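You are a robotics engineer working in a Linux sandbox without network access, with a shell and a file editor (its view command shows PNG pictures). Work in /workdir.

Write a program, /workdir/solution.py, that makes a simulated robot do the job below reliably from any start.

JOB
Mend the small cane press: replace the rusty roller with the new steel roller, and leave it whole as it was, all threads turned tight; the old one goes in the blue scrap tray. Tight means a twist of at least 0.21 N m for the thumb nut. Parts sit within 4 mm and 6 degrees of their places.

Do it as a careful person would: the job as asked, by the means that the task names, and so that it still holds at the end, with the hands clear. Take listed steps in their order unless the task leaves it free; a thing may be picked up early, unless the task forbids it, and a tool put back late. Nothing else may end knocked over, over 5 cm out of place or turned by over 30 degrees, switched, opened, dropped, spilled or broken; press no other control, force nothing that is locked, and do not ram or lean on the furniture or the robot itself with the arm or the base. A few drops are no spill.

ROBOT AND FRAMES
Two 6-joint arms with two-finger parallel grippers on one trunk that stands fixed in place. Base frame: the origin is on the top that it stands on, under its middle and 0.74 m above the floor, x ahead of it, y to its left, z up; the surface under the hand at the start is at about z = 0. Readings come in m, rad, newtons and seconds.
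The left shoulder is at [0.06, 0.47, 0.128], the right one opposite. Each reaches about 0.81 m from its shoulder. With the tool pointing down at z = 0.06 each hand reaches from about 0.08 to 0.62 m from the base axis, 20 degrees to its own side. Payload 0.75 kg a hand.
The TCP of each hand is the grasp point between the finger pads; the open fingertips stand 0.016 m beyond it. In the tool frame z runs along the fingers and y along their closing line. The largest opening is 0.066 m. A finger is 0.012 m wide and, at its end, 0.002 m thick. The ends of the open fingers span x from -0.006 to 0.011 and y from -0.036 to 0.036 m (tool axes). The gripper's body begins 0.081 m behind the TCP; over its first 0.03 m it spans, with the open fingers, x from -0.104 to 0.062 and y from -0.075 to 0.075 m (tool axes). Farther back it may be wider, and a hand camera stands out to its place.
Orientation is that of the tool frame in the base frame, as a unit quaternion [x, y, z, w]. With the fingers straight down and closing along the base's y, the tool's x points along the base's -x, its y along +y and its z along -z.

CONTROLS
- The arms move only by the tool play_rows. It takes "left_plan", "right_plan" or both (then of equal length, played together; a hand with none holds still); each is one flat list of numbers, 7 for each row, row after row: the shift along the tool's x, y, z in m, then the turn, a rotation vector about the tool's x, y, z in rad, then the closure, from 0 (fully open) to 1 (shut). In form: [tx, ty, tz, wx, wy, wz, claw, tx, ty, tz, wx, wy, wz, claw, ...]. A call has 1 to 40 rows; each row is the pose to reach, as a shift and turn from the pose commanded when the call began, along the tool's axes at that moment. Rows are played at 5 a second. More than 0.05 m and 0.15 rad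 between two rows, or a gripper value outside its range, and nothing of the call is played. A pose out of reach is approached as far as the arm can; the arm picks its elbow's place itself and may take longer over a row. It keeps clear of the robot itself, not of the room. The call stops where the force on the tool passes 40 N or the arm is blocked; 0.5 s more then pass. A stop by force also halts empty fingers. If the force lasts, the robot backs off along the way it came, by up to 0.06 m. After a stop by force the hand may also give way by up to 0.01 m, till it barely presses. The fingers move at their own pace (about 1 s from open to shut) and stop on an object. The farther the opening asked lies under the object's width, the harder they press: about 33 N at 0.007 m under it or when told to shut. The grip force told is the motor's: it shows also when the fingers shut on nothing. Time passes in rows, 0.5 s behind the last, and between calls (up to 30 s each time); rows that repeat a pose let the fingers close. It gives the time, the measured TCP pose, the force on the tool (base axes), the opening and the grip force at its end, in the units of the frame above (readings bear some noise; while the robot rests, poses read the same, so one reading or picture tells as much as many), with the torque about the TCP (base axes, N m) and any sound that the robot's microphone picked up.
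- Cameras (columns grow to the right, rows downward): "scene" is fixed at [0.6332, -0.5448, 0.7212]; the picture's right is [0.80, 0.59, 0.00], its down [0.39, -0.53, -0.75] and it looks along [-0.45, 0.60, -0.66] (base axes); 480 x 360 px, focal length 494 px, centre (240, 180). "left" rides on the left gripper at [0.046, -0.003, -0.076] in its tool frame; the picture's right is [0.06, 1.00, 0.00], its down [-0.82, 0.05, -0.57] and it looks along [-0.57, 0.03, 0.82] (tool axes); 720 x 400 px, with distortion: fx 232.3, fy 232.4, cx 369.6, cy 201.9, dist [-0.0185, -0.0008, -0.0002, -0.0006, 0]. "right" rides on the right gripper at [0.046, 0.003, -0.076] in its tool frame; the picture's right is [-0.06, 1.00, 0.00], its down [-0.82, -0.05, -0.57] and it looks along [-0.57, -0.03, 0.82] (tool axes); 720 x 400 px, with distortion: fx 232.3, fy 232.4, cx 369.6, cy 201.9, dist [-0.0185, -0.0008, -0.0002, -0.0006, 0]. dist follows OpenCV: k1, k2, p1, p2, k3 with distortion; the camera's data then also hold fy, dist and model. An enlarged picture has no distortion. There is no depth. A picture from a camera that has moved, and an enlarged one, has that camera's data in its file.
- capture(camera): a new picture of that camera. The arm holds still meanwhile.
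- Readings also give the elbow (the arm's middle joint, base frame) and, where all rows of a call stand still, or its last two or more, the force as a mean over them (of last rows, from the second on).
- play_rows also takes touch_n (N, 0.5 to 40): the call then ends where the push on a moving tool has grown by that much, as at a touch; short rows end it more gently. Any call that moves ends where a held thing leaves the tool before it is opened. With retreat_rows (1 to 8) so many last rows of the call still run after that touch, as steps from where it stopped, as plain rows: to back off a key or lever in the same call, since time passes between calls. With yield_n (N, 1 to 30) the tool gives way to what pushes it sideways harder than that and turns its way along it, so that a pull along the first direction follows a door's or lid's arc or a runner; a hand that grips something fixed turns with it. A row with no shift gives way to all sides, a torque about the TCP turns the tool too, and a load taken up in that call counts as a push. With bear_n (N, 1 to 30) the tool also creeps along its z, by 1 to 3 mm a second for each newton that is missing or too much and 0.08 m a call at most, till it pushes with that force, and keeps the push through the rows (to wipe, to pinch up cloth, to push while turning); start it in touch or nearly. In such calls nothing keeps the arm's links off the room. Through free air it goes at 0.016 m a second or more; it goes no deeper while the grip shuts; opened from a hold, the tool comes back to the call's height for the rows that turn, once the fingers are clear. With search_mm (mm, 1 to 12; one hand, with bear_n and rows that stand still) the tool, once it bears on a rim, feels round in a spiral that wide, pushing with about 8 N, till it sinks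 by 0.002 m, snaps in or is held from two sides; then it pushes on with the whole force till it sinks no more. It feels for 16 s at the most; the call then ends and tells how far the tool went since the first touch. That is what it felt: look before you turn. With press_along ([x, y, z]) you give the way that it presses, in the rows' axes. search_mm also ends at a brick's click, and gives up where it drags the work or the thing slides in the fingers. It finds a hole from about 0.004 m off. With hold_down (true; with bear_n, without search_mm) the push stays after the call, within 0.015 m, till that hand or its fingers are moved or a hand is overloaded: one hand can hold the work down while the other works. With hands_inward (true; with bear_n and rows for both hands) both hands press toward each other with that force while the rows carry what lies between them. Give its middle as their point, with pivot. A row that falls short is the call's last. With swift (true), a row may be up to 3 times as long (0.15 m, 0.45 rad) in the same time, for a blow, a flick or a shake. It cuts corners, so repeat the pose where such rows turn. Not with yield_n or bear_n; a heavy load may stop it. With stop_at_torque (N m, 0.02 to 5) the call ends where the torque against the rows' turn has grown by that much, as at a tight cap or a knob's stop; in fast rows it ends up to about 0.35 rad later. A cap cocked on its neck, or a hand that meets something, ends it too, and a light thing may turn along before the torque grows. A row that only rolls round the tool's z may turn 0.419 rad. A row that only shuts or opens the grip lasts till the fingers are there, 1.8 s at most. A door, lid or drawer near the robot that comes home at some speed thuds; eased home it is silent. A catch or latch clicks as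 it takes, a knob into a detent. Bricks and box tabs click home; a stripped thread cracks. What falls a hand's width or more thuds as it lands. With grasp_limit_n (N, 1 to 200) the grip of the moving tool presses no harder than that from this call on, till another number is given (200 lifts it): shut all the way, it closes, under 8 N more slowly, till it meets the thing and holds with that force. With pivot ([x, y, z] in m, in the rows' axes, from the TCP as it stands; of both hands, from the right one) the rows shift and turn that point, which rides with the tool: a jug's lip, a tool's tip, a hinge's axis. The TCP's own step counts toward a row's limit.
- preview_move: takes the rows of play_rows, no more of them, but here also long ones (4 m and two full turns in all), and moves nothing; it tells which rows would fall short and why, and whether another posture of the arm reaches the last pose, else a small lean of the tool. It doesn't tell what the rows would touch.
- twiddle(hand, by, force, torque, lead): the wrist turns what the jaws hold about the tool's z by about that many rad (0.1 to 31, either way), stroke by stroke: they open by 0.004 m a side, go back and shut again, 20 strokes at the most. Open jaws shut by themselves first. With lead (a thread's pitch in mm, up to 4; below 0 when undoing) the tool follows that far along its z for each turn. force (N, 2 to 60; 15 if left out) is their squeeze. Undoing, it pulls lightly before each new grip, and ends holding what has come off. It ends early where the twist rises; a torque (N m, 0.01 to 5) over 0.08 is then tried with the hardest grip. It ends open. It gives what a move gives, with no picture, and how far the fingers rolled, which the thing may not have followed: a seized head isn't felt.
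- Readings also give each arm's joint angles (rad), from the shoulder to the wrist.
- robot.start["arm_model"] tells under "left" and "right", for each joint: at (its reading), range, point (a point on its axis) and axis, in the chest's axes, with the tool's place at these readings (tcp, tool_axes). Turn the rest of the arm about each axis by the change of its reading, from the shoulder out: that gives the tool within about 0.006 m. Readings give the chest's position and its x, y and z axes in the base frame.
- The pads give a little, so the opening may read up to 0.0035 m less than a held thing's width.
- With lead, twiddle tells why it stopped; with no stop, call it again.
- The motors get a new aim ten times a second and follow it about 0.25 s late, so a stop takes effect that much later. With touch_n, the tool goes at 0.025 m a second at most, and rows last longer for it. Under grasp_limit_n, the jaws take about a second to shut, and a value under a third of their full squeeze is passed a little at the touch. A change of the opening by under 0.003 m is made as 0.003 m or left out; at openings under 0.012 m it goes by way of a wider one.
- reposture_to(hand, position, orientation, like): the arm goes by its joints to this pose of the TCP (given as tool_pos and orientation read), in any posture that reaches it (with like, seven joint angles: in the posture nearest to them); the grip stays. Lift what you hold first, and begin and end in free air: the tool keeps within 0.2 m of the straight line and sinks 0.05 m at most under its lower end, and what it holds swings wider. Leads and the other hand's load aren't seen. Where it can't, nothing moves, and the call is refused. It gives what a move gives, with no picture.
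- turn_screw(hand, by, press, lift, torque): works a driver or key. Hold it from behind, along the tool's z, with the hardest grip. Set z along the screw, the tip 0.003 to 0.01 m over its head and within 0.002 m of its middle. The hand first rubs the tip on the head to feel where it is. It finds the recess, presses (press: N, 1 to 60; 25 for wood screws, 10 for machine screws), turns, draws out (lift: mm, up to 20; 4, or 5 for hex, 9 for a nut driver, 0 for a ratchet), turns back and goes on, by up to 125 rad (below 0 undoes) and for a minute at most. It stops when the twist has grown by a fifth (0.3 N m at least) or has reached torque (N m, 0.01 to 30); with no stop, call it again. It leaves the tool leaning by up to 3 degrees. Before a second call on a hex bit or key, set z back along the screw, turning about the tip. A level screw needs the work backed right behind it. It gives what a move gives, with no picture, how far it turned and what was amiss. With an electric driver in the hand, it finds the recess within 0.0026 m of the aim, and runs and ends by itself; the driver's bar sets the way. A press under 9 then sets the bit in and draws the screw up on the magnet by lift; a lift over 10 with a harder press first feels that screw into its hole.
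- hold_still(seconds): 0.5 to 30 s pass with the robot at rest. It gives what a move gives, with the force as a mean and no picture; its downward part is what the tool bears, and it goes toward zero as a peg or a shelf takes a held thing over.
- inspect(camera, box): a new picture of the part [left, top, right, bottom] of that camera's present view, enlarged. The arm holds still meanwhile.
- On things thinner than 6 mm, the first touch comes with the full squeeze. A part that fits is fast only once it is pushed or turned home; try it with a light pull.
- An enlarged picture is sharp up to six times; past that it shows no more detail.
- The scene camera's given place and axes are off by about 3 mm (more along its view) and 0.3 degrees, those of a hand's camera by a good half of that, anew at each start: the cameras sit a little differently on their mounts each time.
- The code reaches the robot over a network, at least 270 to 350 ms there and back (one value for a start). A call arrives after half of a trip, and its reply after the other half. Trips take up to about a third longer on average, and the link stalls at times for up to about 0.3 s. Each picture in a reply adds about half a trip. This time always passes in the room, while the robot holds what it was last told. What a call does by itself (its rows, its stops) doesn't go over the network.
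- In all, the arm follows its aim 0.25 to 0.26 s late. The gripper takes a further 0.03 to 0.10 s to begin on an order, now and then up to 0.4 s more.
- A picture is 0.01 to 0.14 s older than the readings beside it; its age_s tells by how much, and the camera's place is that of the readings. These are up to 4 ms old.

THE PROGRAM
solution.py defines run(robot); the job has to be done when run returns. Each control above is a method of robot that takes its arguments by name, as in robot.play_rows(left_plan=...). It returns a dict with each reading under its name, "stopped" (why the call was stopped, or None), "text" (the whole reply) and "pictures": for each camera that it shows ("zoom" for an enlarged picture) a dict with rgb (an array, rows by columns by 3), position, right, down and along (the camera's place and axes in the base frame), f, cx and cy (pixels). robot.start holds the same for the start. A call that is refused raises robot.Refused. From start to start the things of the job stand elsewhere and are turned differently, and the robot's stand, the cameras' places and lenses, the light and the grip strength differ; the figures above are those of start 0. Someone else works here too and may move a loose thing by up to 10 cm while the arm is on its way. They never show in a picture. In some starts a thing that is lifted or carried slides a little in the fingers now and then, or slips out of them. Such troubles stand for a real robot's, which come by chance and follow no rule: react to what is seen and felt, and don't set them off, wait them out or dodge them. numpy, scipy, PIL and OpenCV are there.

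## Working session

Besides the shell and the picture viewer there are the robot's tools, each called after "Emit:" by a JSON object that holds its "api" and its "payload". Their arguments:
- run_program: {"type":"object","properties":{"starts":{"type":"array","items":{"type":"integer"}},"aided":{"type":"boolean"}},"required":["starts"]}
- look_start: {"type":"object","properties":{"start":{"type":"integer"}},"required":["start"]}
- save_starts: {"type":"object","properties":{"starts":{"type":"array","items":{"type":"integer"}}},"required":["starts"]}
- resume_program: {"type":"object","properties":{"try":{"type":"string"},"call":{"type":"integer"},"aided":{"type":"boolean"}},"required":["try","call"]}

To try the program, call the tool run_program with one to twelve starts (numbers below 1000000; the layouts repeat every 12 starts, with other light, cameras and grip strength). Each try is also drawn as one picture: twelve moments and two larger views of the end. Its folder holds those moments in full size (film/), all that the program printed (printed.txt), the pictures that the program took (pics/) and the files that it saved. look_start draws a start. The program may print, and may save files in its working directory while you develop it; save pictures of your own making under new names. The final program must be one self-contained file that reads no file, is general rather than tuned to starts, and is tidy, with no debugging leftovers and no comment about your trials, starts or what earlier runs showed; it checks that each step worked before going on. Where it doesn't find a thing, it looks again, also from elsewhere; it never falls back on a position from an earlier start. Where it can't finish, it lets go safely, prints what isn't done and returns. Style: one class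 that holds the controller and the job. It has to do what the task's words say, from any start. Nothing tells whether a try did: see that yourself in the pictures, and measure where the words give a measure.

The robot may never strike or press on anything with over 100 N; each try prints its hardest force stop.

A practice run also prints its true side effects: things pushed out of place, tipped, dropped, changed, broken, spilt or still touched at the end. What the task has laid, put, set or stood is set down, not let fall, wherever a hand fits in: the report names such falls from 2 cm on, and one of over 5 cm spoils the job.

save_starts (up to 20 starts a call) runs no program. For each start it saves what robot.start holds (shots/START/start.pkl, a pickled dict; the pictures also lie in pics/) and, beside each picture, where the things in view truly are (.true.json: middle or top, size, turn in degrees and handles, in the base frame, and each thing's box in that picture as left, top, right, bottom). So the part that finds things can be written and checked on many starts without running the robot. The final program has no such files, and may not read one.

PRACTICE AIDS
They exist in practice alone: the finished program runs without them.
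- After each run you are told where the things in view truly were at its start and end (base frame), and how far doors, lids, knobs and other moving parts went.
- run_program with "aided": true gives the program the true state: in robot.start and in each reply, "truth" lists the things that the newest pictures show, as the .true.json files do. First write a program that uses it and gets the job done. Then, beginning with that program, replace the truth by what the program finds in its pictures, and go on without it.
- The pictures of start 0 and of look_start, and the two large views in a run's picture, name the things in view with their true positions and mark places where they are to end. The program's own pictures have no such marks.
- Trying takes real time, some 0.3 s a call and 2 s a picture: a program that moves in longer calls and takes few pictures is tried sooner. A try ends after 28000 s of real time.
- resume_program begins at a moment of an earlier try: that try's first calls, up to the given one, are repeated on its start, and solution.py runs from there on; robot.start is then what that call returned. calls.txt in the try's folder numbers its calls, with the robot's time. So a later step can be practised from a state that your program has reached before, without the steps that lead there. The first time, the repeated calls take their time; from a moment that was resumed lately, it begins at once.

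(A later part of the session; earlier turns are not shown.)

```bash
cd /workdir/dev; cat d_arm.py e_ctl.py
```

```text
# ---------------------------------------------------------------- the arms

HANDS, SIDE = ("left", "right"), {"left": 1, "right": -1}
JOINTS = [0, 1, 3, 4, 5, 6]
OPENING, CRUISE, ROLL = 0.066, 0.235, 2.85
DEAD_BAND = np.array([2.3, 17, 4.5, 1.7, 2.3, 2.2]) * 1e-3
JOINT_STEP = np.array([0.08, 0.045, 0.07, 0.1, 0.08, 0.14])


def hand_pose(position, facing, lean=0.0):
    """Fingers down with the camera looking toward facing; a lean makes it look more steeply down."""
    return frame(position) @ turn("z", facing) @ frame(axes=np.diag([-1.0, 1, -1])) @ turn("y", lean)


def facing_of(pose):
    return np.arctan2(-pose[1, 0], -pose[0, 0])


def wrap(angle):
    return (angle + np.pi) % (2 * np.pi) - np.pi


def at_height(pose, height):
    return shift(z=height - pose[2, 3]) @ pose


def between(a, b, share):
    return a @ from_twist(to_twist(inverse(a) @ b) * share)


def make_arm(start, hand):
    model = start["arm_model"][hand]
    chest = frame(start["chest position"], np.array(start["chest axes"]).T)
    axes = np.array(model["axis"])[JOINTS] @ chest[:3, :3].T
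    tool = chest @ frame(model["tcp"], Rotation.from_matrix(np.array(model["tool_axes"]).T).as_matrix())
    arm = Record(at=np.array(model["at"])[JOINTS], points=apply(chest, np.array(model["point"])[JOINTS]), tool=tool,
                 axes=axes / np.linalg.norm(axes, axis=1)[:, None], limits=np.array(model["range"])[JOINTS],
                 slack=np.zeros(6), claw=0.0, seen=None, mounts=[], calibrated=False)
    size = error_basis(arm, arm.at, np.eye(4), 0).shape[1]
    arm.errors, arm.doubt = np.zeros(size), np.eye(size)
    return arm


def chain(arm, angles):
    """Pose of the tool, pose of each joint, and the twist that each joint gives for one rad."""
    pose, joints, twists = np.eye(4), [], []
    for point, axis, turned in zip(arm.points, arm.axes, Rotation.from_rotvec(arm.axes * (angles - arm.at)[:, None]).as_matrix()):
        joints.append(pose @ frame(point))
        twists.append(np.r_[np.cross(joints[-1][:3, 3], pose[:3, :3] @ axis), pose[:3, :3] @ axis])
        pose = pose @ frame(point - turned @ point, turned)
    return pose @ arm.tool, joints, np.array(twists).T


def solve_joints(arm, pose, angles):
    """Joint angles near the given ones that reach a pose, and whether they do so within their ranges."""
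    for _ in range(30):
        tool, _, twists = chain(arm, angles)
        miss, rows = to_twist(inverse(tool) @ pose), adjoint(inverse(tool)) @ twists
        if np.abs(miss).max() < 2e-5:
            return angles, bool(((angles > arm.limits[:, 0] + 0.04) & (angles < arm.limits[:, 1] - 0.04)).all())
        step = np.linalg.solve(rows.T @ rows + 1e-5 * np.eye(6), rows.T @ miss)
        angles = angles + step / max(1, np.abs(step).max() / 0.5)
    return angles, False


def error_basis(arm, angles, mount, load):
    """How each unknown fault of the arm, at one standard deviation, twists the hand's camera in its own frame."""
    tool, joints, twists = chain(arm, angles)
    sag = twists.T @ np.r_[0, 0, -load, np.cross(tool[:3, 3], (0, 0, -load))]
    columns = [np.diag([0.012, 0.012, 0.002, 0.002, 0.002, 0.02]), twists * [0.02, 0.01, 0.01, 0.03, 0.03, 0.03],
               twists * sag * 0.005] + [adjoint(joint) * np.repeat((0.0007, 0.003), 3) for joint in joints]
    return np.hstack([adjoint(inverse(tool @ mount)) @ np.hstack(columns), np.diag(np.repeat((0.0017, 0.003), 3))])


def level(place, lies=(np.eye(4),), height=None):
    """The nearest pose in which a thing rests on a level top, at a given height or at that which it seems to have."""
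    lie = max(lies, key=lambda lie: lie[2, :3] @ place[2, :3])
    ground = place @ inverse(lie)
    return shift(*ground[:2, 3], ground[2, 3] if height is None else height) @ turn("z", heading(ground)) @ lie


def other_hand(hand):
    return HANDS[hand == "left"]


# ---------------------------------------------------------------- the controller and the job

STEPS = (("left", "back nut", "table"), ("right", "front nut", "table"), ("right", "bridge", "table"),
         ("right", "top roller", "rest"), ("left", "rusty roller", "tray"), ("right", "new roller", "press"),
         ("right", "top roller", "press"), ("right", "bridge", "press"), ("right", "front nut", "press"),
         ("left", "back nut", "press"))
NUT_OPENING, PITCH, THREAD = 0.046, 1.25 * MM, 7.5 * MM
TIGHT, TIGHTEN_TO = 0.3, 0.38  # N m as read, of which about 0.05 is friction in the wrist
BEARING, LEANS = 14.0, (0, -12, 12, -24, 24)


class Setback(Exception):
    """A step has not worked out this time."""


class PressMender:
    def __init__(self, robot):
        self.robot, self.start, self.reading = robot, robot.start, robot.start
        self.arms = {hand: make_arm(robot.start, hand) for hand in HANDS}
        self.things, self.palm, self.steps = catalogue(), shape(palm_solids()), list(STEPS)
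        self.parking, self.bare, self.working = {}, None, HANDS[0]
        self.tints = {camera: make_view(picture).table for camera, picture in robot.start["pictures"].items()}
        self.scene_camera = camera_pose(robot.start["pictures"]["scene"])
        for hand, arm in self.arms.items():
            arm.mounts.append(to_twist(inverse(self.read_tool(hand)) @ camera_pose(robot.start["pictures"][hand])))
            arm.to_tool = inverse(self.mount(hand))

    # ------------------------------------------------------------ readings and where the hands truly are

    def call(self, control, **arguments):
        try:
            self.reading = {**self.reading, **getattr(self.robot, control)(**arguments)}
        except self.robot.Refused as refusal:
            raise Setback(f"{control} was refused: {refusal}") from refusal
        return self.reading

    def read_tool(self, hand):
        return frame(self.reading[hand + "_tool_pos"], Rotation.from_quat(self.reading[hand + "_orientation"]).as_matrix())

    def gap(self, hand):
        return self.reading[hand + "_finger_gap"]

    def mount(self, hand):
        return from_twist(np.mean(self.arms[hand].mounts, 0))

    def read_camera(self, hand):
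        """A picture taken since the last move tells the pose more finely than the joints do."""
        arm = self.arms[hand]
        return self.read_tool(hand) @ self.mount(hand) if arm.seen is None else arm.seen

    def joints(self, hand):
        angles = np.array(self.reading[hand + "_joint angles"])[JOINTS]
        return solve_joints(self.arms[hand], self.read_camera(hand) @ inverse(self.mount(hand)), angles)[0]

    def basis(self, hand, angles):
        load = sum(thing.weight for thing in self.things.values() if thing.base == hand)
        return error_basis(self.arms[hand], angles, self.mount(hand), load)

    def camera(self, hand):
        return self.read_camera(hand) @ from_twist(self.basis(hand, self.joints(hand)) @ self.arms[hand].errors)

    def camera_doubt(self, hand):
        basis = self.basis(hand, self.joints(hand))
        return basis @ self.arms[hand].doubt @ basis.T + spread(np.eye(4), 0.4, 0.1)

    def tool(self, hand):
        return self.camera(hand) @ self.arms[hand].to_tool

    def wrist(self, hand):
        """How far the last joint has rolled about the tool's z."""
        arm = self.arms[hand]
        return self.joints(hand)[-1] * np.sign(arm.axes[-1] @ arm.tool[:3, 2])

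    def bearing(self, hand, pose):
        """The way from the shoulder to a place, which is where the hand faces there with its wrist unrolled."""
        return np.arctan2(*(pose[:3, 3] - self.arms[hand].points[0])[1::-1])

    def aim(self, hand, pose, angles):
        """Joint angles at which the tool truly has a pose, and whether it is within reach."""
        arm, mount = self.arms[hand], self.mount(hand)
        for _ in range(2):
            error = from_twist(self.basis(hand, angles) @ arm.errors)
            angles, reached = solve_joints(arm, pose @ inverse(mount @ error @ arm.to_tool), angles)
        return angles, reached

    def eased(self, hand, pose):
        """The pose, with the hand leaning toward the shoulder as far as the arm needs for keeping its elbow bent."""
        arm, bearing = self.arms[hand], self.bearing(hand, pose)
        wrist, axis = apply(inverse(arm.tool), arm.points[4]), np.array([np.sin(bearing), -np.cos(bearing), 0])
        stretch = np.interp(pose[2, 3], (0.19, CRUISE), (0.593, 0.58))
        for lean in np.arange(0, 30, 0.25) * DEG:
            leaning = frame(pose[:3, 3], Rotation.from_rotvec(axis * lean).as_matrix() @ pose[:3, :3])
            if np.linalg.norm(apply(leaning, wrist) - arm.points[1]) < stretch:
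                break
        return leaning

    def posture(self, hand, pose, angles):
        """Joint angles for a pose, or for a more upright one where the wrist cannot lean that far."""
        for share in np.linspace(0, 1, 11):
            aimed, reached = self.aim(hand, self.eased(hand, between(pose, hand_pose(pose[:3, 3], facing_of(pose)), share)), angles)
            if reached:
                return aimed
        raise Setback(f"the {hand} hand cannot reach {pose[:3, 3].round(3)}")

    def reaches(self, hand, pose):
        arm, bearing = self.arms[hand], self.bearing(hand, pose)
        waist, wrist = bearing * arm.axes[0, 2], wrap(bearing - facing_of(pose)) * np.sign(arm.axes[-1] @ arm.tool[:3, 2])
        return np.allclose(self.eased(hand, pose), pose) and self.aim(hand, pose, np.r_[waist, arm.at[1:5], wrist])[1]

    # ------------------------------------------------------------ where the things are

    def place(self, name):
        """Pose of a thing or of a hand's tool; None for a thing that is not found."""
        if name == "table" or name in HANDS:
            return self.tool(name) if name in HANDS else np.eye(4)
        thing = self.things[name]
        base = self.place(thing.base)
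        return None if base is None or thing.pose is None else base @ thing.pose

    def note(self, name, base, place):
        self.things[name].base, self.things[name].pose = base, inverse(self.place(base)) @ place

    def riders(self, base):
        return [name for name, thing in self.things.items() if thing.base == base]

    def taken(self, name, place):
        """Whether another thing of the same kind is known to be at a place."""
        alike = [self.place(other) for other, thing in self.things.items()
                 if other != name and thing.kind == self.things[name].kind and not thing.lost]
        return any(pose is not None and np.linalg.norm((pose - place)[:3, 3]) < 0.02 for pose in alike)

    def body(self, name):
        """A thing's shape together with all that sits in it."""
        solids = [solid for rider in self.riders(name) for solid in moved(self.things[rider].solids, self.things[rider].pose)]
        return shape(self.things[name].solids + solids) if solids else self.things[name].shape

    def surroundings(self, *left_out):
        """Shapes and poses of all known things but some and what sits in these."""
        known = [(thing.shape, self.place(name)) for name, thing in self.things.items()
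                 if name not in left_out and thing.base not in left_out and not thing.lost]
        return [(body, place) for body, place in known if place is not None]

    # ------------------------------------------------------------ moving

    def send(self, hand, commands, touching=False, **options):
        """Plays joint angles as rows, and keeps account of how far the command then leads each joint."""
        arm, start = self.arms[hand], self.joints(hand)
        origin = inverse(chain(arm, start + arm.slack)[0])
        rows = [[*to_twist(origin @ chain(arm, angles)[0]), arm.claw] for angles in commands]
        reply = self.call("play_rows", **{hand + "_plan": np.ravel(rows).tolist()}, **options)
        arm.seen = None
        ended = self.joints(hand)
        arm.slack = commands[-1] - ended
        if reply["stopped"] or "out of reach" in reply["text"]:
            arm.slack = np.zeros(6)
        elif not touching:
            trust = np.interp(np.abs(ended - start), (0.002, 0.004, 0.05), (0, 0.4, 1))
            usual = np.sign(commands[-1] - commands[-min(len(commands), 6)] + (ended - start) * 0.01) * DEAD_BAND
            arm.slack += trust * (usual - arm.slack)
        return reply

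    def play(self, hand, poses, hold=1, **options):
        """Takes the tool through true poses, no joint too fast and each led by its dead band the way that it goes."""
        arm, commands = self.arms[hand], []
        angles = turning = self.joints(hand)
        slack = np.clip(arm.slack, -DEAD_BAND - 0.004, DEAD_BAND + 0.004)
        for pose in poses:
            before, angles = angles, self.posture(hand, pose, angles)
            going = np.abs(angles - turning) > 0.0012
            slack = np.where(going, np.sign(angles - turning) * DEAD_BAND, slack)
            turning = np.where(going, angles, turning)
            commands += list(np.linspace(before, angles, int(np.abs((angles - before) / JOINT_STEP).max()) + 2)[1:] + slack)
        commands = np.array(commands + commands[-1:] * hold)
        for part in np.array_split(commands, (len(commands) + 39) // 40):
            reply = self.send(hand, part, **options)
            if reply["stopped"]:
                raise Setback(f"the {hand} hand {reply['stopped']}")

    def move(self, hand, pose, pace=0.025, **options):
        """A straight move of pace metres a row at most."""
        start = self.tool(hand)
        twist = to_twist(inverse(start) @ pose)
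        count = int(np.ceil(max(np.linalg.norm(twist[:3]) / pace, np.linalg.norm(twist[3:]) / min(4.4 * pace, 0.11), 1)))
        self.play(hand, [between(start, pose, (k + 1) / count) for k in range(count)], **options)

    def rise(self, hand, height=CRUISE):
        tool = self.tool(hand)
        if tool[2, 3] < height - 0.012:
            self.move(hand, at_height(tool, height), 0.015)

    def travel(self, hand, pose):
        """Goes over everything to a high pose, turning the way that keeps the wrist within its range."""
        self.rise(hand)
        start = self.tool(hand)
        facing = self.bearing(hand, start) - self.wrist(hand)
        by = self.bearing(hand, pose) - wrap(self.bearing(hand, pose) - facing_of(pose)) - facing
        if abs(by) > 2.8:
            self.move(hand, hand_pose((start[:3, 3] + pose[:3, 3]) / 2, facing + by / 2))
        self.move(hand, pose)

    def go_home(self, hand):
        home = hand_pose((0.28, 0.55 * SIDE[hand], 0.26), -SIDE[hand] * 90 * DEG)
        if np.linalg.norm((self.tool(hand) - home)[:3, 3]) > 0.04:
            self.travel(hand, home)

    def approach(self, hand, pose):
        """Travels to a pose once the other hand is out of the way."""
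        self.go_home(other_hand(hand))
        self.working = hand
        self.travel(hand, pose)

    def hover(self, hand, pose, aside=0.0):
        """Goes high above a pose and a little behind it, where the camera sees it well; aside, it sees past a load."""
        above = at_height(hand_pose(pose[:3, 3], facing_of(pose)), CRUISE)
        self.approach(hand, min((above @ shift(0.04, side * aside) for side in (1, -1)), key=lambda pose: abs(pose[0, 3] - 0.23)))

    def lift(self, hand, pace):
        """Raises the tool straight up, clear of what it stands between."""
        tool = self.tool(hand)
        self.move(hand, at_height(tool, np.clip(0.21, tool[2, 3], tool[2, 3] + 0.14)), pace)

    def settle(self, hand, pose, within=0.001, height=0.004):
        """Corrects the tool's pose in free air till the friction of the joints leaves it close."""
        for _ in range(6):
            miss = to_twist(inverse(pose) @ self.tool(hand))
            if np.linalg.norm(miss * (1, 1, 0, 0.03, 0.03, 0.06)) < within and abs(miss[2]) < height:
                break
            self.move(hand, pose, 0.01, hold=2)

    def lower(self, hand, pose, beyond=0.0):
        """Lets the tool down to a pose, or beyond, till it bears on something. From step to step the command takes the
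        lead that the friction of the joints calls for, which also keeps the tool on its line."""
        lead, height = np.zeros(3), self.tool(hand)[2, 3] - pose[2, 3]
        while height > 0.0015 - beyond:
            wanted = shift(z=max(height - 0.005, -beyond - 0.001)) @ pose
            self.move(hand, shift(*lead) @ wanted, 0.005, touching=True)
            before, height = height, self.tool(hand)[2, 3] - pose[2, 3]
            push, stalled = self.reading[hand + "_wrist_force"][2], before - height < 0.0012
            if push > BEARING or stalled and (push > 0.6 * BEARING or lead[2] < -0.007):
                break
            lead = np.clip(lead + 0.5 * (wanted - self.tool(hand))[:3, 3], (-0.0025, -0.0025, -0.008), (0.0025, 0.0025, 0))

    def relax(self, hand):
        """Takes the push off the arm where it stands."""
        self.send(hand, [self.joints(hand)] * 2, touching=True)

    def set_fingers(self, hand, opening, **options):
        arm = self.arms[hand]
        arm.claw = float(np.clip(1 - opening / OPENING, 0, 1))
        self.send(hand, [self.joints(hand) + arm.slack] * 2, touching=True, **options)

    def roll_to(self, hand, angle, opening, pace=0.41, **options):
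        """Sets the fingers, then rolls the wrist alone, as far as one call goes."""
        arm, start, by = self.arms[hand], self.joints(hand), angle - self.wrist(hand)
        arm.claw = float(np.clip(1 - opening / OPENING, 0, 1))
        rows = [[0, 0, 0, 0, 0, rolled, arm.claw] for rolled in np.linspace(0, by, int(abs(by) / pace) + 2)[:40]]
        reply = self.call("play_rows", **{hand + "_plan": np.ravel(rows).tolist()}, **options)
        arm.seen = None
        arm.slack = np.zeros(6) if reply["stopped"] else np.r_[(arm.slack + start - self.joints(hand))[:5], 0]
        return reply

    # ------------------------------------------------------------ looking

    def look(self, camera, points=None):
        """An enlarged picture that holds the given points, or else all of the view; its pose is where the camera truly is."""
        whole = self.start["pictures"][camera]
        size = np.array(whole["rgb"].shape[1::-1])
        pixels = np.array([(0, 0), size])
        if points is not None:
            pose = self.camera(camera) if camera in HANDS else self.scene_camera
            lens = Record(f=whole["f"], centre=np.array([whole["cx"], whole["cy"]]))
            pixels = np.clip(project(lens, apply(inverse(pose), points)), 0, size)
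        half = size / 2 * np.clip(((np.ptp(pixels, axis=0) + 24) / size).max(), 1 / 6, 0.96)
        middle = np.clip((pixels.min(0) + pixels.max(0)) / 2, half, size - half)
        window = np.r_[middle - half, middle + half].round().astype(int).tolist()
        view = make_view(self.call("inspect", camera=camera, box=window)["pictures"]["zoom"], self.tints[camera])
        view.camera = camera
        if camera in HANDS:
            arm = self.arms[camera]
            if arm.seen is None:
                arm.mounts.append(to_twist(inverse(self.read_tool(camera)) @ view.pose))
            arm.seen = view.pose
            view.pose, view.doubt = self.camera(camera), self.camera_doubt(camera)
        else:
            view.pose, view.doubt = self.scene_camera @ inverse(camera_pose(whole)) @ view.pose, spread(np.eye(4), 2.5, 0.2)
        return view

    def look_at(self, camera, name, margin=0.0):
        corners = apply(self.place(name), self.body(name).corners)
        return self.look(camera, np.vstack([corners + (x, y, 0) for x in (-margin, margin) for y in (-margin, margin)]))

    def hiding(self, view, *left_out):
        """What may stand before other things in a picture, as shapes with their poses in the camera's frame."""
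        scene = self.surroundings(*left_out) + [(shape(finger_solids(self.gap(hand))), self.tool(hand)) for hand in HANDS]
        scene += [(self.palm, self.tool(hand)) for hand in HANDS if hand != view.camera]
        return [(body, inverse(view.pose) @ pose) for body, pose in scene]

    def sight(self, view, name, guesses, millimetres, degrees, mirroring=False):
        """The best fit of a thing to a picture near some guesses, which are unsure by so much along the table's axes.

        A thing that mirrors what is around it is fitted by its edges alone."""
        thing, to_camera, body, others, fits = self.things[name], inverse(view.pose), self.body(name), self.hiding(view, name, "tray"), []
        for guess in guesses:
            doubt = carry(to_camera, spread(frame(guess[:3, 3]), millimetres, degrees)) + view.doubt
            found = locate(view, thing.unpainted if mirroring else body, to_camera @ guess, doubt, others, 2500 if len(guesses) == 1 else 1200)
            if found and not self.taken(name, view.pose @ found.pose):
                found.place, found.paint = view.pose @ found.pose, painted(view, body, found.pose, thing.paint, others)
                found.merit = (found.fit + found.least) * (1 + found.paint)
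                fits.append(found)
        best = max(fits, key=lambda found: found.merit, default=None)
        return best if best and best.fit > 0.3 and best.paint > 0.2 and best.length > 100 else None

    def scan(self, view, name, low, high):
        """Seeks a thing anywhere between two corners of the table."""
        thing, body = self.things[name], self.body(name)
        size = np.ptp(body.corners, axis=0).max()
        turns = np.arange(0, 2 * np.pi / thing.symmetry - 0.01, (12 if size > 0.05 else 30) * DEG)
        stances = [turn("z", angle) @ lie for lie in thing.lies for angle in turns]
        guesses = sweep(view, body, stances, low, high, self.hiding(view, name, "tray"), min(0.011, size / 6))
        return self.sight(view, name, guesses, (8, 8, 1), (0.2, 0.2, 6))

    def find_fingers(self, hand):
        """Measures where the camera sits on the hand."""
        arm, body = self.arms[hand], shape(finger_solids(self.gap(hand)))
        view = self.look(hand, apply(self.tool(hand), np.array([(x, y, z) for x, z in ((12, 20), (-12, -10)) for y in (-42, 42)]) * MM))
        found = locate(view, body, arm.to_tool, spread(np.eye(4), 1.7, 0.17))
        if found is None or found.fit < 0.5:
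            raise Setback(f"the fingers of the {hand} hand are not seen")
        arm.to_tool = found.pose

    def check_press(self, hand):
        """Learns the arm's faults from where the press appears to the hand's camera."""
        arm, view = self.arms[hand], self.look_at(hand, "press")
        guess = inverse(view.pose) @ self.place("press")
        found = locate(view, self.body("press"), guess, 2 * view.doubt + spread(np.eye(4), 0.7, 0.2), self.hiding(view, "press"))
        if found is None or found.fit < 0.5 or found.length < 300:
            return False
        basis, surprise = self.basis(hand, self.joints(hand)), to_twist(guess @ inverse(found.pose))
        noise = found.covariance / 6 + spread(np.eye(4), 0.15, 0.04)
        gain = arm.doubt @ basis.T @ np.linalg.inv(basis @ arm.doubt @ basis.T + noise)
        arm.errors, arm.doubt = arm.errors + gain @ surprise, arm.doubt - gain @ basis @ arm.doubt
        return True
```

```bash
cd /workdir/dev; sed -n 1,260p f_job.py
```

```text
    def check_hold(self, hand, name):
        """Measures how a part sits in the fingers."""
        if self.slipped(hand, name):
            raise Setback(f"the {name} has slipped out of the fingers")
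        thing, view = self.things[name], self.look_at(hand, name, 0.012)
        to_tool, others, fits = self.arms[hand].to_tool, self.hiding(view, name), []
        for slide, tilt in ((0, 2), (0, 7), (12, 0), (0, 14), (24, 0), (0, 24)):
            guesses = [to_tool @ at(way * slide, 0, 0) @ turn("y", way * tilt * DEG) @ thing.pose for way in (1, -1)]
            fits += [locate(view, body, guess, spread(to_tool, *thing.play), others)
                     for guess in guesses for body in (thing.shape, thing.unpainted)]
            found = max(filter(None, fits), key=lambda found: found.fit + found.least, default=None)
            if found and found.fit > (0.72 if thing.paint == STEEL else 0.6) and found.least > 0.5:
                break
        found = found and locate(view, thing.shape, found.pose, spread(to_tool, 0.3, 0.3), others, 300)
        thing.measured = bool(found and found.fit > 0.4 and found.least > 0.3)
        if thing.measured:
            thing.pose = inverse(to_tool) @ found.pose

    def slipped(self, hand, name):
        return self.gap(hand) < self.things[name].width - 0.006

    def tilt(self, name):
        """By how much a held part is tipped about the closing line of the fingers."""
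        upward = self.things[name].pose[:3, 2]
        return np.arctan2(upward[0], -upward[2])

    def askew(self, name):
        """Whether a part sits too badly in the fingers to be fitted."""
        thing = self.things[name]
        slide, tilt = abs(thing.pose[0, 3] / MM - thing.grip[1]), abs(self.tilt(name) / DEG)
        return not thing.measured or slide > thing.leeway[0] or tilt > thing.leeway[1]

    # ------------------------------------------------------------ finding things

    def survey(self):
        """Finds the press, the tray and the rest, and chooses where the nuts and the bridge are to wait."""
        for hand in HANDS:
            self.go_home(hand)
        whole = self.look("scene")
        for name in ("press", "tray", "rest"):
            found = self.scan(whole, name, (0, -0.42), (0.42, 0.42))
            if found:
                self.note(name, "table", level(found.place, height=0))
                found = self.sight(self.look_at("scene", name, 0.01), name, [self.place(name)], (4, 4, 0.3), (0.1, 0.1, 2))
            if not found or found.fit < 0.45:
                self.things[name].lost = True
                continue
            self.note(name, "table", level(found.place, height=0))
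            if name == "press":
                correction = self.place(name) @ inverse(found.place)
                self.scene_camera, whole.pose = correction @ self.scene_camera, correction @ whole.pose
        bare, inside = on_table(whole, whole.bare, TABLE)
        bare = cv2.morphologyEx(np.uint8((bare > 0.5) & inside), cv2.MORPH_CLOSE, np.ones((3, 3), np.uint8))
        self.bare = cv2.distanceTransform(np.pad(bare, 1), cv2.DIST_L2, 5)[1:-1, 1:-1] * CELL
        self.seek_lost(self.working)
        for hand, name, x, y in (("right", "bridge", 115, 0), ("right", "front nut", 105, -130), ("left", "back nut", 105, 130)):
            self.parking[name] = self.free_place(hand, name, self.place("press") @ at(x, y, 0))

    def calibrate(self, hand):
        """Learns the faults of an arm by looking at the press from several sides."""
        side, press, seen = SIDE[hand], self.place("press"), 0
        self.go_home(hand)
        self.set_fingers(hand, OPENING)
        self.find_fingers(hand)
        for (x, y, z), facing in (((0, 90, 255), 90), ((60, 80, 230), 130), ((-20, 80, 230), 50), ((0, 130, 225), 90)):
            self.approach(hand, hand_pose((press @ at(x, y * side, z))[:3, 3], -side * facing * DEG))
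            seen += self.check_press(hand)
        if seen < 2:
            self.things["press"].lost = True
            raise Setback(f"the {hand} hand does not see the press")
        self.arms[hand].calibrated = True

    def note_seen(self, name, base, place):
        """Notes a thing where it is seen, trimmed to the way it must rest there."""
        thing = self.things[name]
        if base in ("table", "tray") and thing.kind != "fixture":
            base = "tray" if (np.abs(apply(inverse(self.place("tray")), place[:3, 3])[:2]) < (0.06, 0.095)).all() else "table"
        self.note(name, base, place if base == "press" else level(place, [np.eye(4)] if base == "rest" else thing.lies))
        thing.lost = False
        if base == "press":
            x, y, height = np.maximum((thing.pose - thing.seat)[:3, 3], (-1, -1, 0))
            if thing.kind == "nut":
                thing.pose = shift(z=height) @ thing.seat
            elif np.linalg.norm((x, y, height)) < 0.0035 and thing.pose[2, 2] > np.cos(3 * DEG):
                thing.pose = thing.seat

    def sight_on(self, view, name, base, poses):
        """The best fit of a thing near some poses on a base, which leaves it more or less free."""
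        millimetres = {"press": (0.3, 1.5, 2.5), "rest": (2, 3, 0.7)}.get(base, (6, 6, 1.5))
        degrees = (1.5, 0.3, 0.5) if base == "press" else (0.3, 0.3, 3)
        degrees = (0.5, 0.5, 9) if self.things[name].kind == "nut" else degrees
        mirroring = base == "press" and self.things[name].paint == STEEL
        found = self.sight(view, name, [self.place(base) @ pose for pose in poses], millimetres, degrees, mirroring)
        return None if found and found.least < 0.3 and base == "table" and name != "tray" else found

    def spot(self, hand, name):
        """Brings the place of a thing, and of the base that it is on, up to date as the hand's camera sees them."""
        thing = self.things[name]
        if name == "press":
            self.check_press(hand)
            return
        if thing.base != "table":
            self.spot(hand, thing.base)
        found = self.sight_on(self.look_at(hand, name, 0.015), name, thing.base, [thing.pose])
        if not found:
            for missing in {name, thing.base} - {"table", "press"}:
                self.things[missing].lost = True
            raise Setback(f"the {name} is not where it was")
        strayed = np.linalg.norm((found.place - self.place(name))[:2, 3])
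        self.note_seen(name, thing.base, found.place)
        if strayed > 0.012:
            raise Setback(f"the {name} has moved")

    def haunts(self, name):
        """The bases and poses there, other than the table, that a thing may have fallen back to."""
        thing = self.things[name]
        if thing.kind != "fixture":
            yield "press", [shift(z=height) @ thing.seat for height in np.arange(0, thing.entry, 0.007)]
        if thing.kind == "roller":
            yield "rest", [at(x, 0, thing.notch[2, 3] / MM) for x in (-78, -39, 0, 39, 78)]

    def find_around(self, hand, name, centre):
        """Whether a thing is found from above a point of the table."""
        reach = 0.13 + np.linalg.norm(self.things[name].shape.corners[:, :2], axis=1).max()
        self.hover(hand, hand_pose(centre, self.bearing(hand, frame(centre))), 0.09 if self.riders(hand) else 0)
        view = self.look(hand, np.array([centre + (x, y, 0) for x in (-reach, reach) for y in (-reach, reach)]))
        fits = [(base, self.sight_on(view, name, base, poses)) for base, poses in self.haunts(name)]
        fits = [(base, found) for base, found in fits + [("table", self.scan(view, name, centre[:2] - 0.13, centre[:2] + 0.13))] if found]
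        for base, found in sorted(fits, key=lambda entry: -entry[1].merit):
            closer = self.look(hand, apply(found.place, self.body(name).corners * 1.3))
            found = self.sight_on(closer, name, base, [inverse(self.place(base)) @ found.place])
            if found and found.fit > 0.5:
                self.note_seen(name, base, found.place)
                return True
        return False

    def seek(self, hand, name):
        """Looks for a thing around where it last was, then all over the table, with each hand on its side."""
        last = self.place(name)
        last = np.array([0.2, 0, 0]) if last is None else last[:3, 3] * (1, 1, 0)
        centres = [last] + [np.array([x, y, 0]) for x in (0.16, 0.32) for y in (-0.36, -0.18, 0, 0.18, 0.36)]
        for seeker in (hand, other_hand(hand)):
            for centre in sorted(centres, key=lambda centre: np.linalg.norm(centre - last)):
                with suppress(Setback):
                    if centre[1] * SIDE[seeker] > -0.12 and self.find_around(seeker, name, centre):
                        return
        raise Setback(f"the {name} is not found")

    def seek_lost(self, hand):
        for name, thing in self.things.items():
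            if thing.lost:
                self.seek(hand, name)

    # ------------------------------------------------------------ choosing grips and places

    def room(self, pose, opening, *left_out):
        """How near the hand comes to other things on its way down to a pose."""
        points = apply(pose, hand_points(opening))
        points = np.vstack([points + (0, 0, height) for height in (0, 0.03, 0.06)])
        return min(clearance(body, place, points) for body, place in self.surroundings(*left_out))

    def ease(self, hand, pose, name, base):
        """How well a pose of the tool suits: it should be within reach, have room and roll the wrist little."""
        room = self.room(pose, self.things[name].width + 0.02, name) if base == "table" else 0
        return 300 * min(room, 0.01) - abs(wrap(self.bearing(hand, pose) - facing_of(pose))) - 100 * (not self.reaches(hand, pose))

    def grips(self, name, leans=(0,)):
        """The poses, in its own frame, in which the tool can hold a part."""
        thing = self.things[name]
        count = max(thing.symmetry, 2)
        return [turn("z", k * 2 * np.pi / count) @ hand_pose(np.multiply(thing.grip, MM), np.pi / 2, lean * DEG)
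                for lean in leans for k in range(count)]

    def best_grip(self, hand, name):
        """The easiest grip; a leaning one is second best, as the part then has to be gripped anew for fitting it."""
        thing = self.things[name]

        def merit(grip):
            fitting = self.ease(hand, self.place("press") @ thing.seat @ grip, name, "press") if thing.kind == "roller" else 0
            return self.ease(hand, self.place(name) @ grip, name, thing.base) + 2 * max(fitting, -4) - 8 * abs(grip[2, 0])

        return max(self.grips(name, LEANS if thing.base == "table" else (0,)), key=merit)

    def free_place(self, hand, name, wished):
        """The bare place nearest to a wished one where a part and the hand that sets it there have room."""
        thing, spots = self.things[name], TABLE[::2, ::2].reshape(-1, 3)
        taken = self.surroundings(name) + [(self.things[other].shape, place) for other, place in self.parking.items() if other != name]
        for spot in spots[np.argsort(np.linalg.norm(spots - wished[:3, 3], axis=1))]:
            for yaw in (0, np.pi / 2):
                place = frame(spot) @ turn("z", heading(wished) + yaw) @ thing.lies[0]
                points = apply(place, thing.shape.corners)
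                cells = np.clip(np.round((points - TABLE[0, 0])[:, :2] / CELL).astype(int), 0, np.array(self.bare.shape) - 1)
                if self.bare[tuple(cells.T)].min() < 0.018 or self.bare[tuple(cells.mean(0).astype(int))] < 0.045:
                    continue
                if min(clearance(body, pose, points) for body, pose in taken) > 0.018 and any(
                        self.reaches(hand, shift(z=0.06) @ place @ grip) and self.room(place @ grip, thing.width + 0.02, name) > 0.01
                        for grip in self.grips(name)):
                    return place
        raise Setback(f"there is no room on the table for the {name}")

    # ------------------------------------------------------------ picking and placing

    def check_grip(self, hand, name):
        if abs(self.gap(hand) - self.things[name].width) > 0.0035:
            self.things[name].lost = True
            raise Setback(f"the fingers did not close on the {name}")

    def pick(self, hand, name):
        thing, grip = self.things[name], self.best_grip(hand, name)
        self.set_fingers(hand, min(thing.width + 0.022, OPENING))
        self.hover(hand, self.place(name) @ grip)
        self.spot(hand, name)
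        if thing.base == "press":
            self.move(hand, at_height(self.place(name) @ grip, max(self.place(name)[2, 3] + 0.07, 0.2)))
        self.move(hand, shift(z=0.05) @ self.place(name) @ grip, 0.02)
        self.spot(hand, name)
        pose = self.place(name) @ grip
        self.settle(hand, shift(z=0.043) @ pose, 0.002)
        self.move(hand, pose, 0.006)
        self.settle(hand, pose, 0.0015, 0.002)
        self.set_fingers(hand, 0)
        self.check_grip(hand, name)
        self.note(name, hand, self.place(name))
        thing.pose = frame(thing.pose[:3, 3] * (1, 0, 1), grip[:3, :3].T)
        self.move(hand, shift(z=0.03) @ self.tool(hand), 0.006)
        self.lift(hand, 0.01)
        self.check_hold(hand, name)

    def goal(self, name, place):
        """The pose of the tool that has a held part at a place."""
        return place @ inverse(self.things[name].pose)

    def bring(self, hand, name, base, poses, entry):
        """Holds a part just above the easiest of some poses on a base, and returns that place."""
        pose = max(poses, key=lambda pose: self.ease(hand, self.goal(name, self.place(base) @ pose), name, base))
        goal, small = lambda: self.goal(name, self.place(base) @ pose), self.things[name].kind == "nut"
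        self.hover(hand, goal(), 0 if base == "table" or small else 0.09)
        if base != "table":
            self.spot(hand, base)
        self.move(hand, at_height(goal(), CRUISE))
        self.move(hand, shift(z=entry + 0.016) @ goal(), 0.015)
        if base != "table" and small:
            self.spot(hand, base)
        self.check_hold(hand, name)
        if base == "press" and self.askew(name):
            raise Setback(f"the {name} has slid in the fingers")
        self.settle(hand, shift(z=entry + 0.005) @ goal(), {"press": 0.0008, "rest": 0.0012}.get(base, 0.003))
        return self.place(base) @ pose

    def enter_slots(self, hand, name, place):
        """Starts a roller between the cheeks; one that catches on a cheek tips in the fingers and would wedge."""
        self.lower(hand, shift(z=self.things[name].entry - 0.011) @ self.goal(name, place))
        self.check_hold(hand, name)
        if self.askew(name):
            raise Setback(f"the {name} has caught on a cheek")

    def let_down(self, hand, name, place, within, radii=()):
        """Lowers a part to a place; where it stands on an edge, it circles under a light push till it sinks."""
        for radius in (0, *radii):
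```

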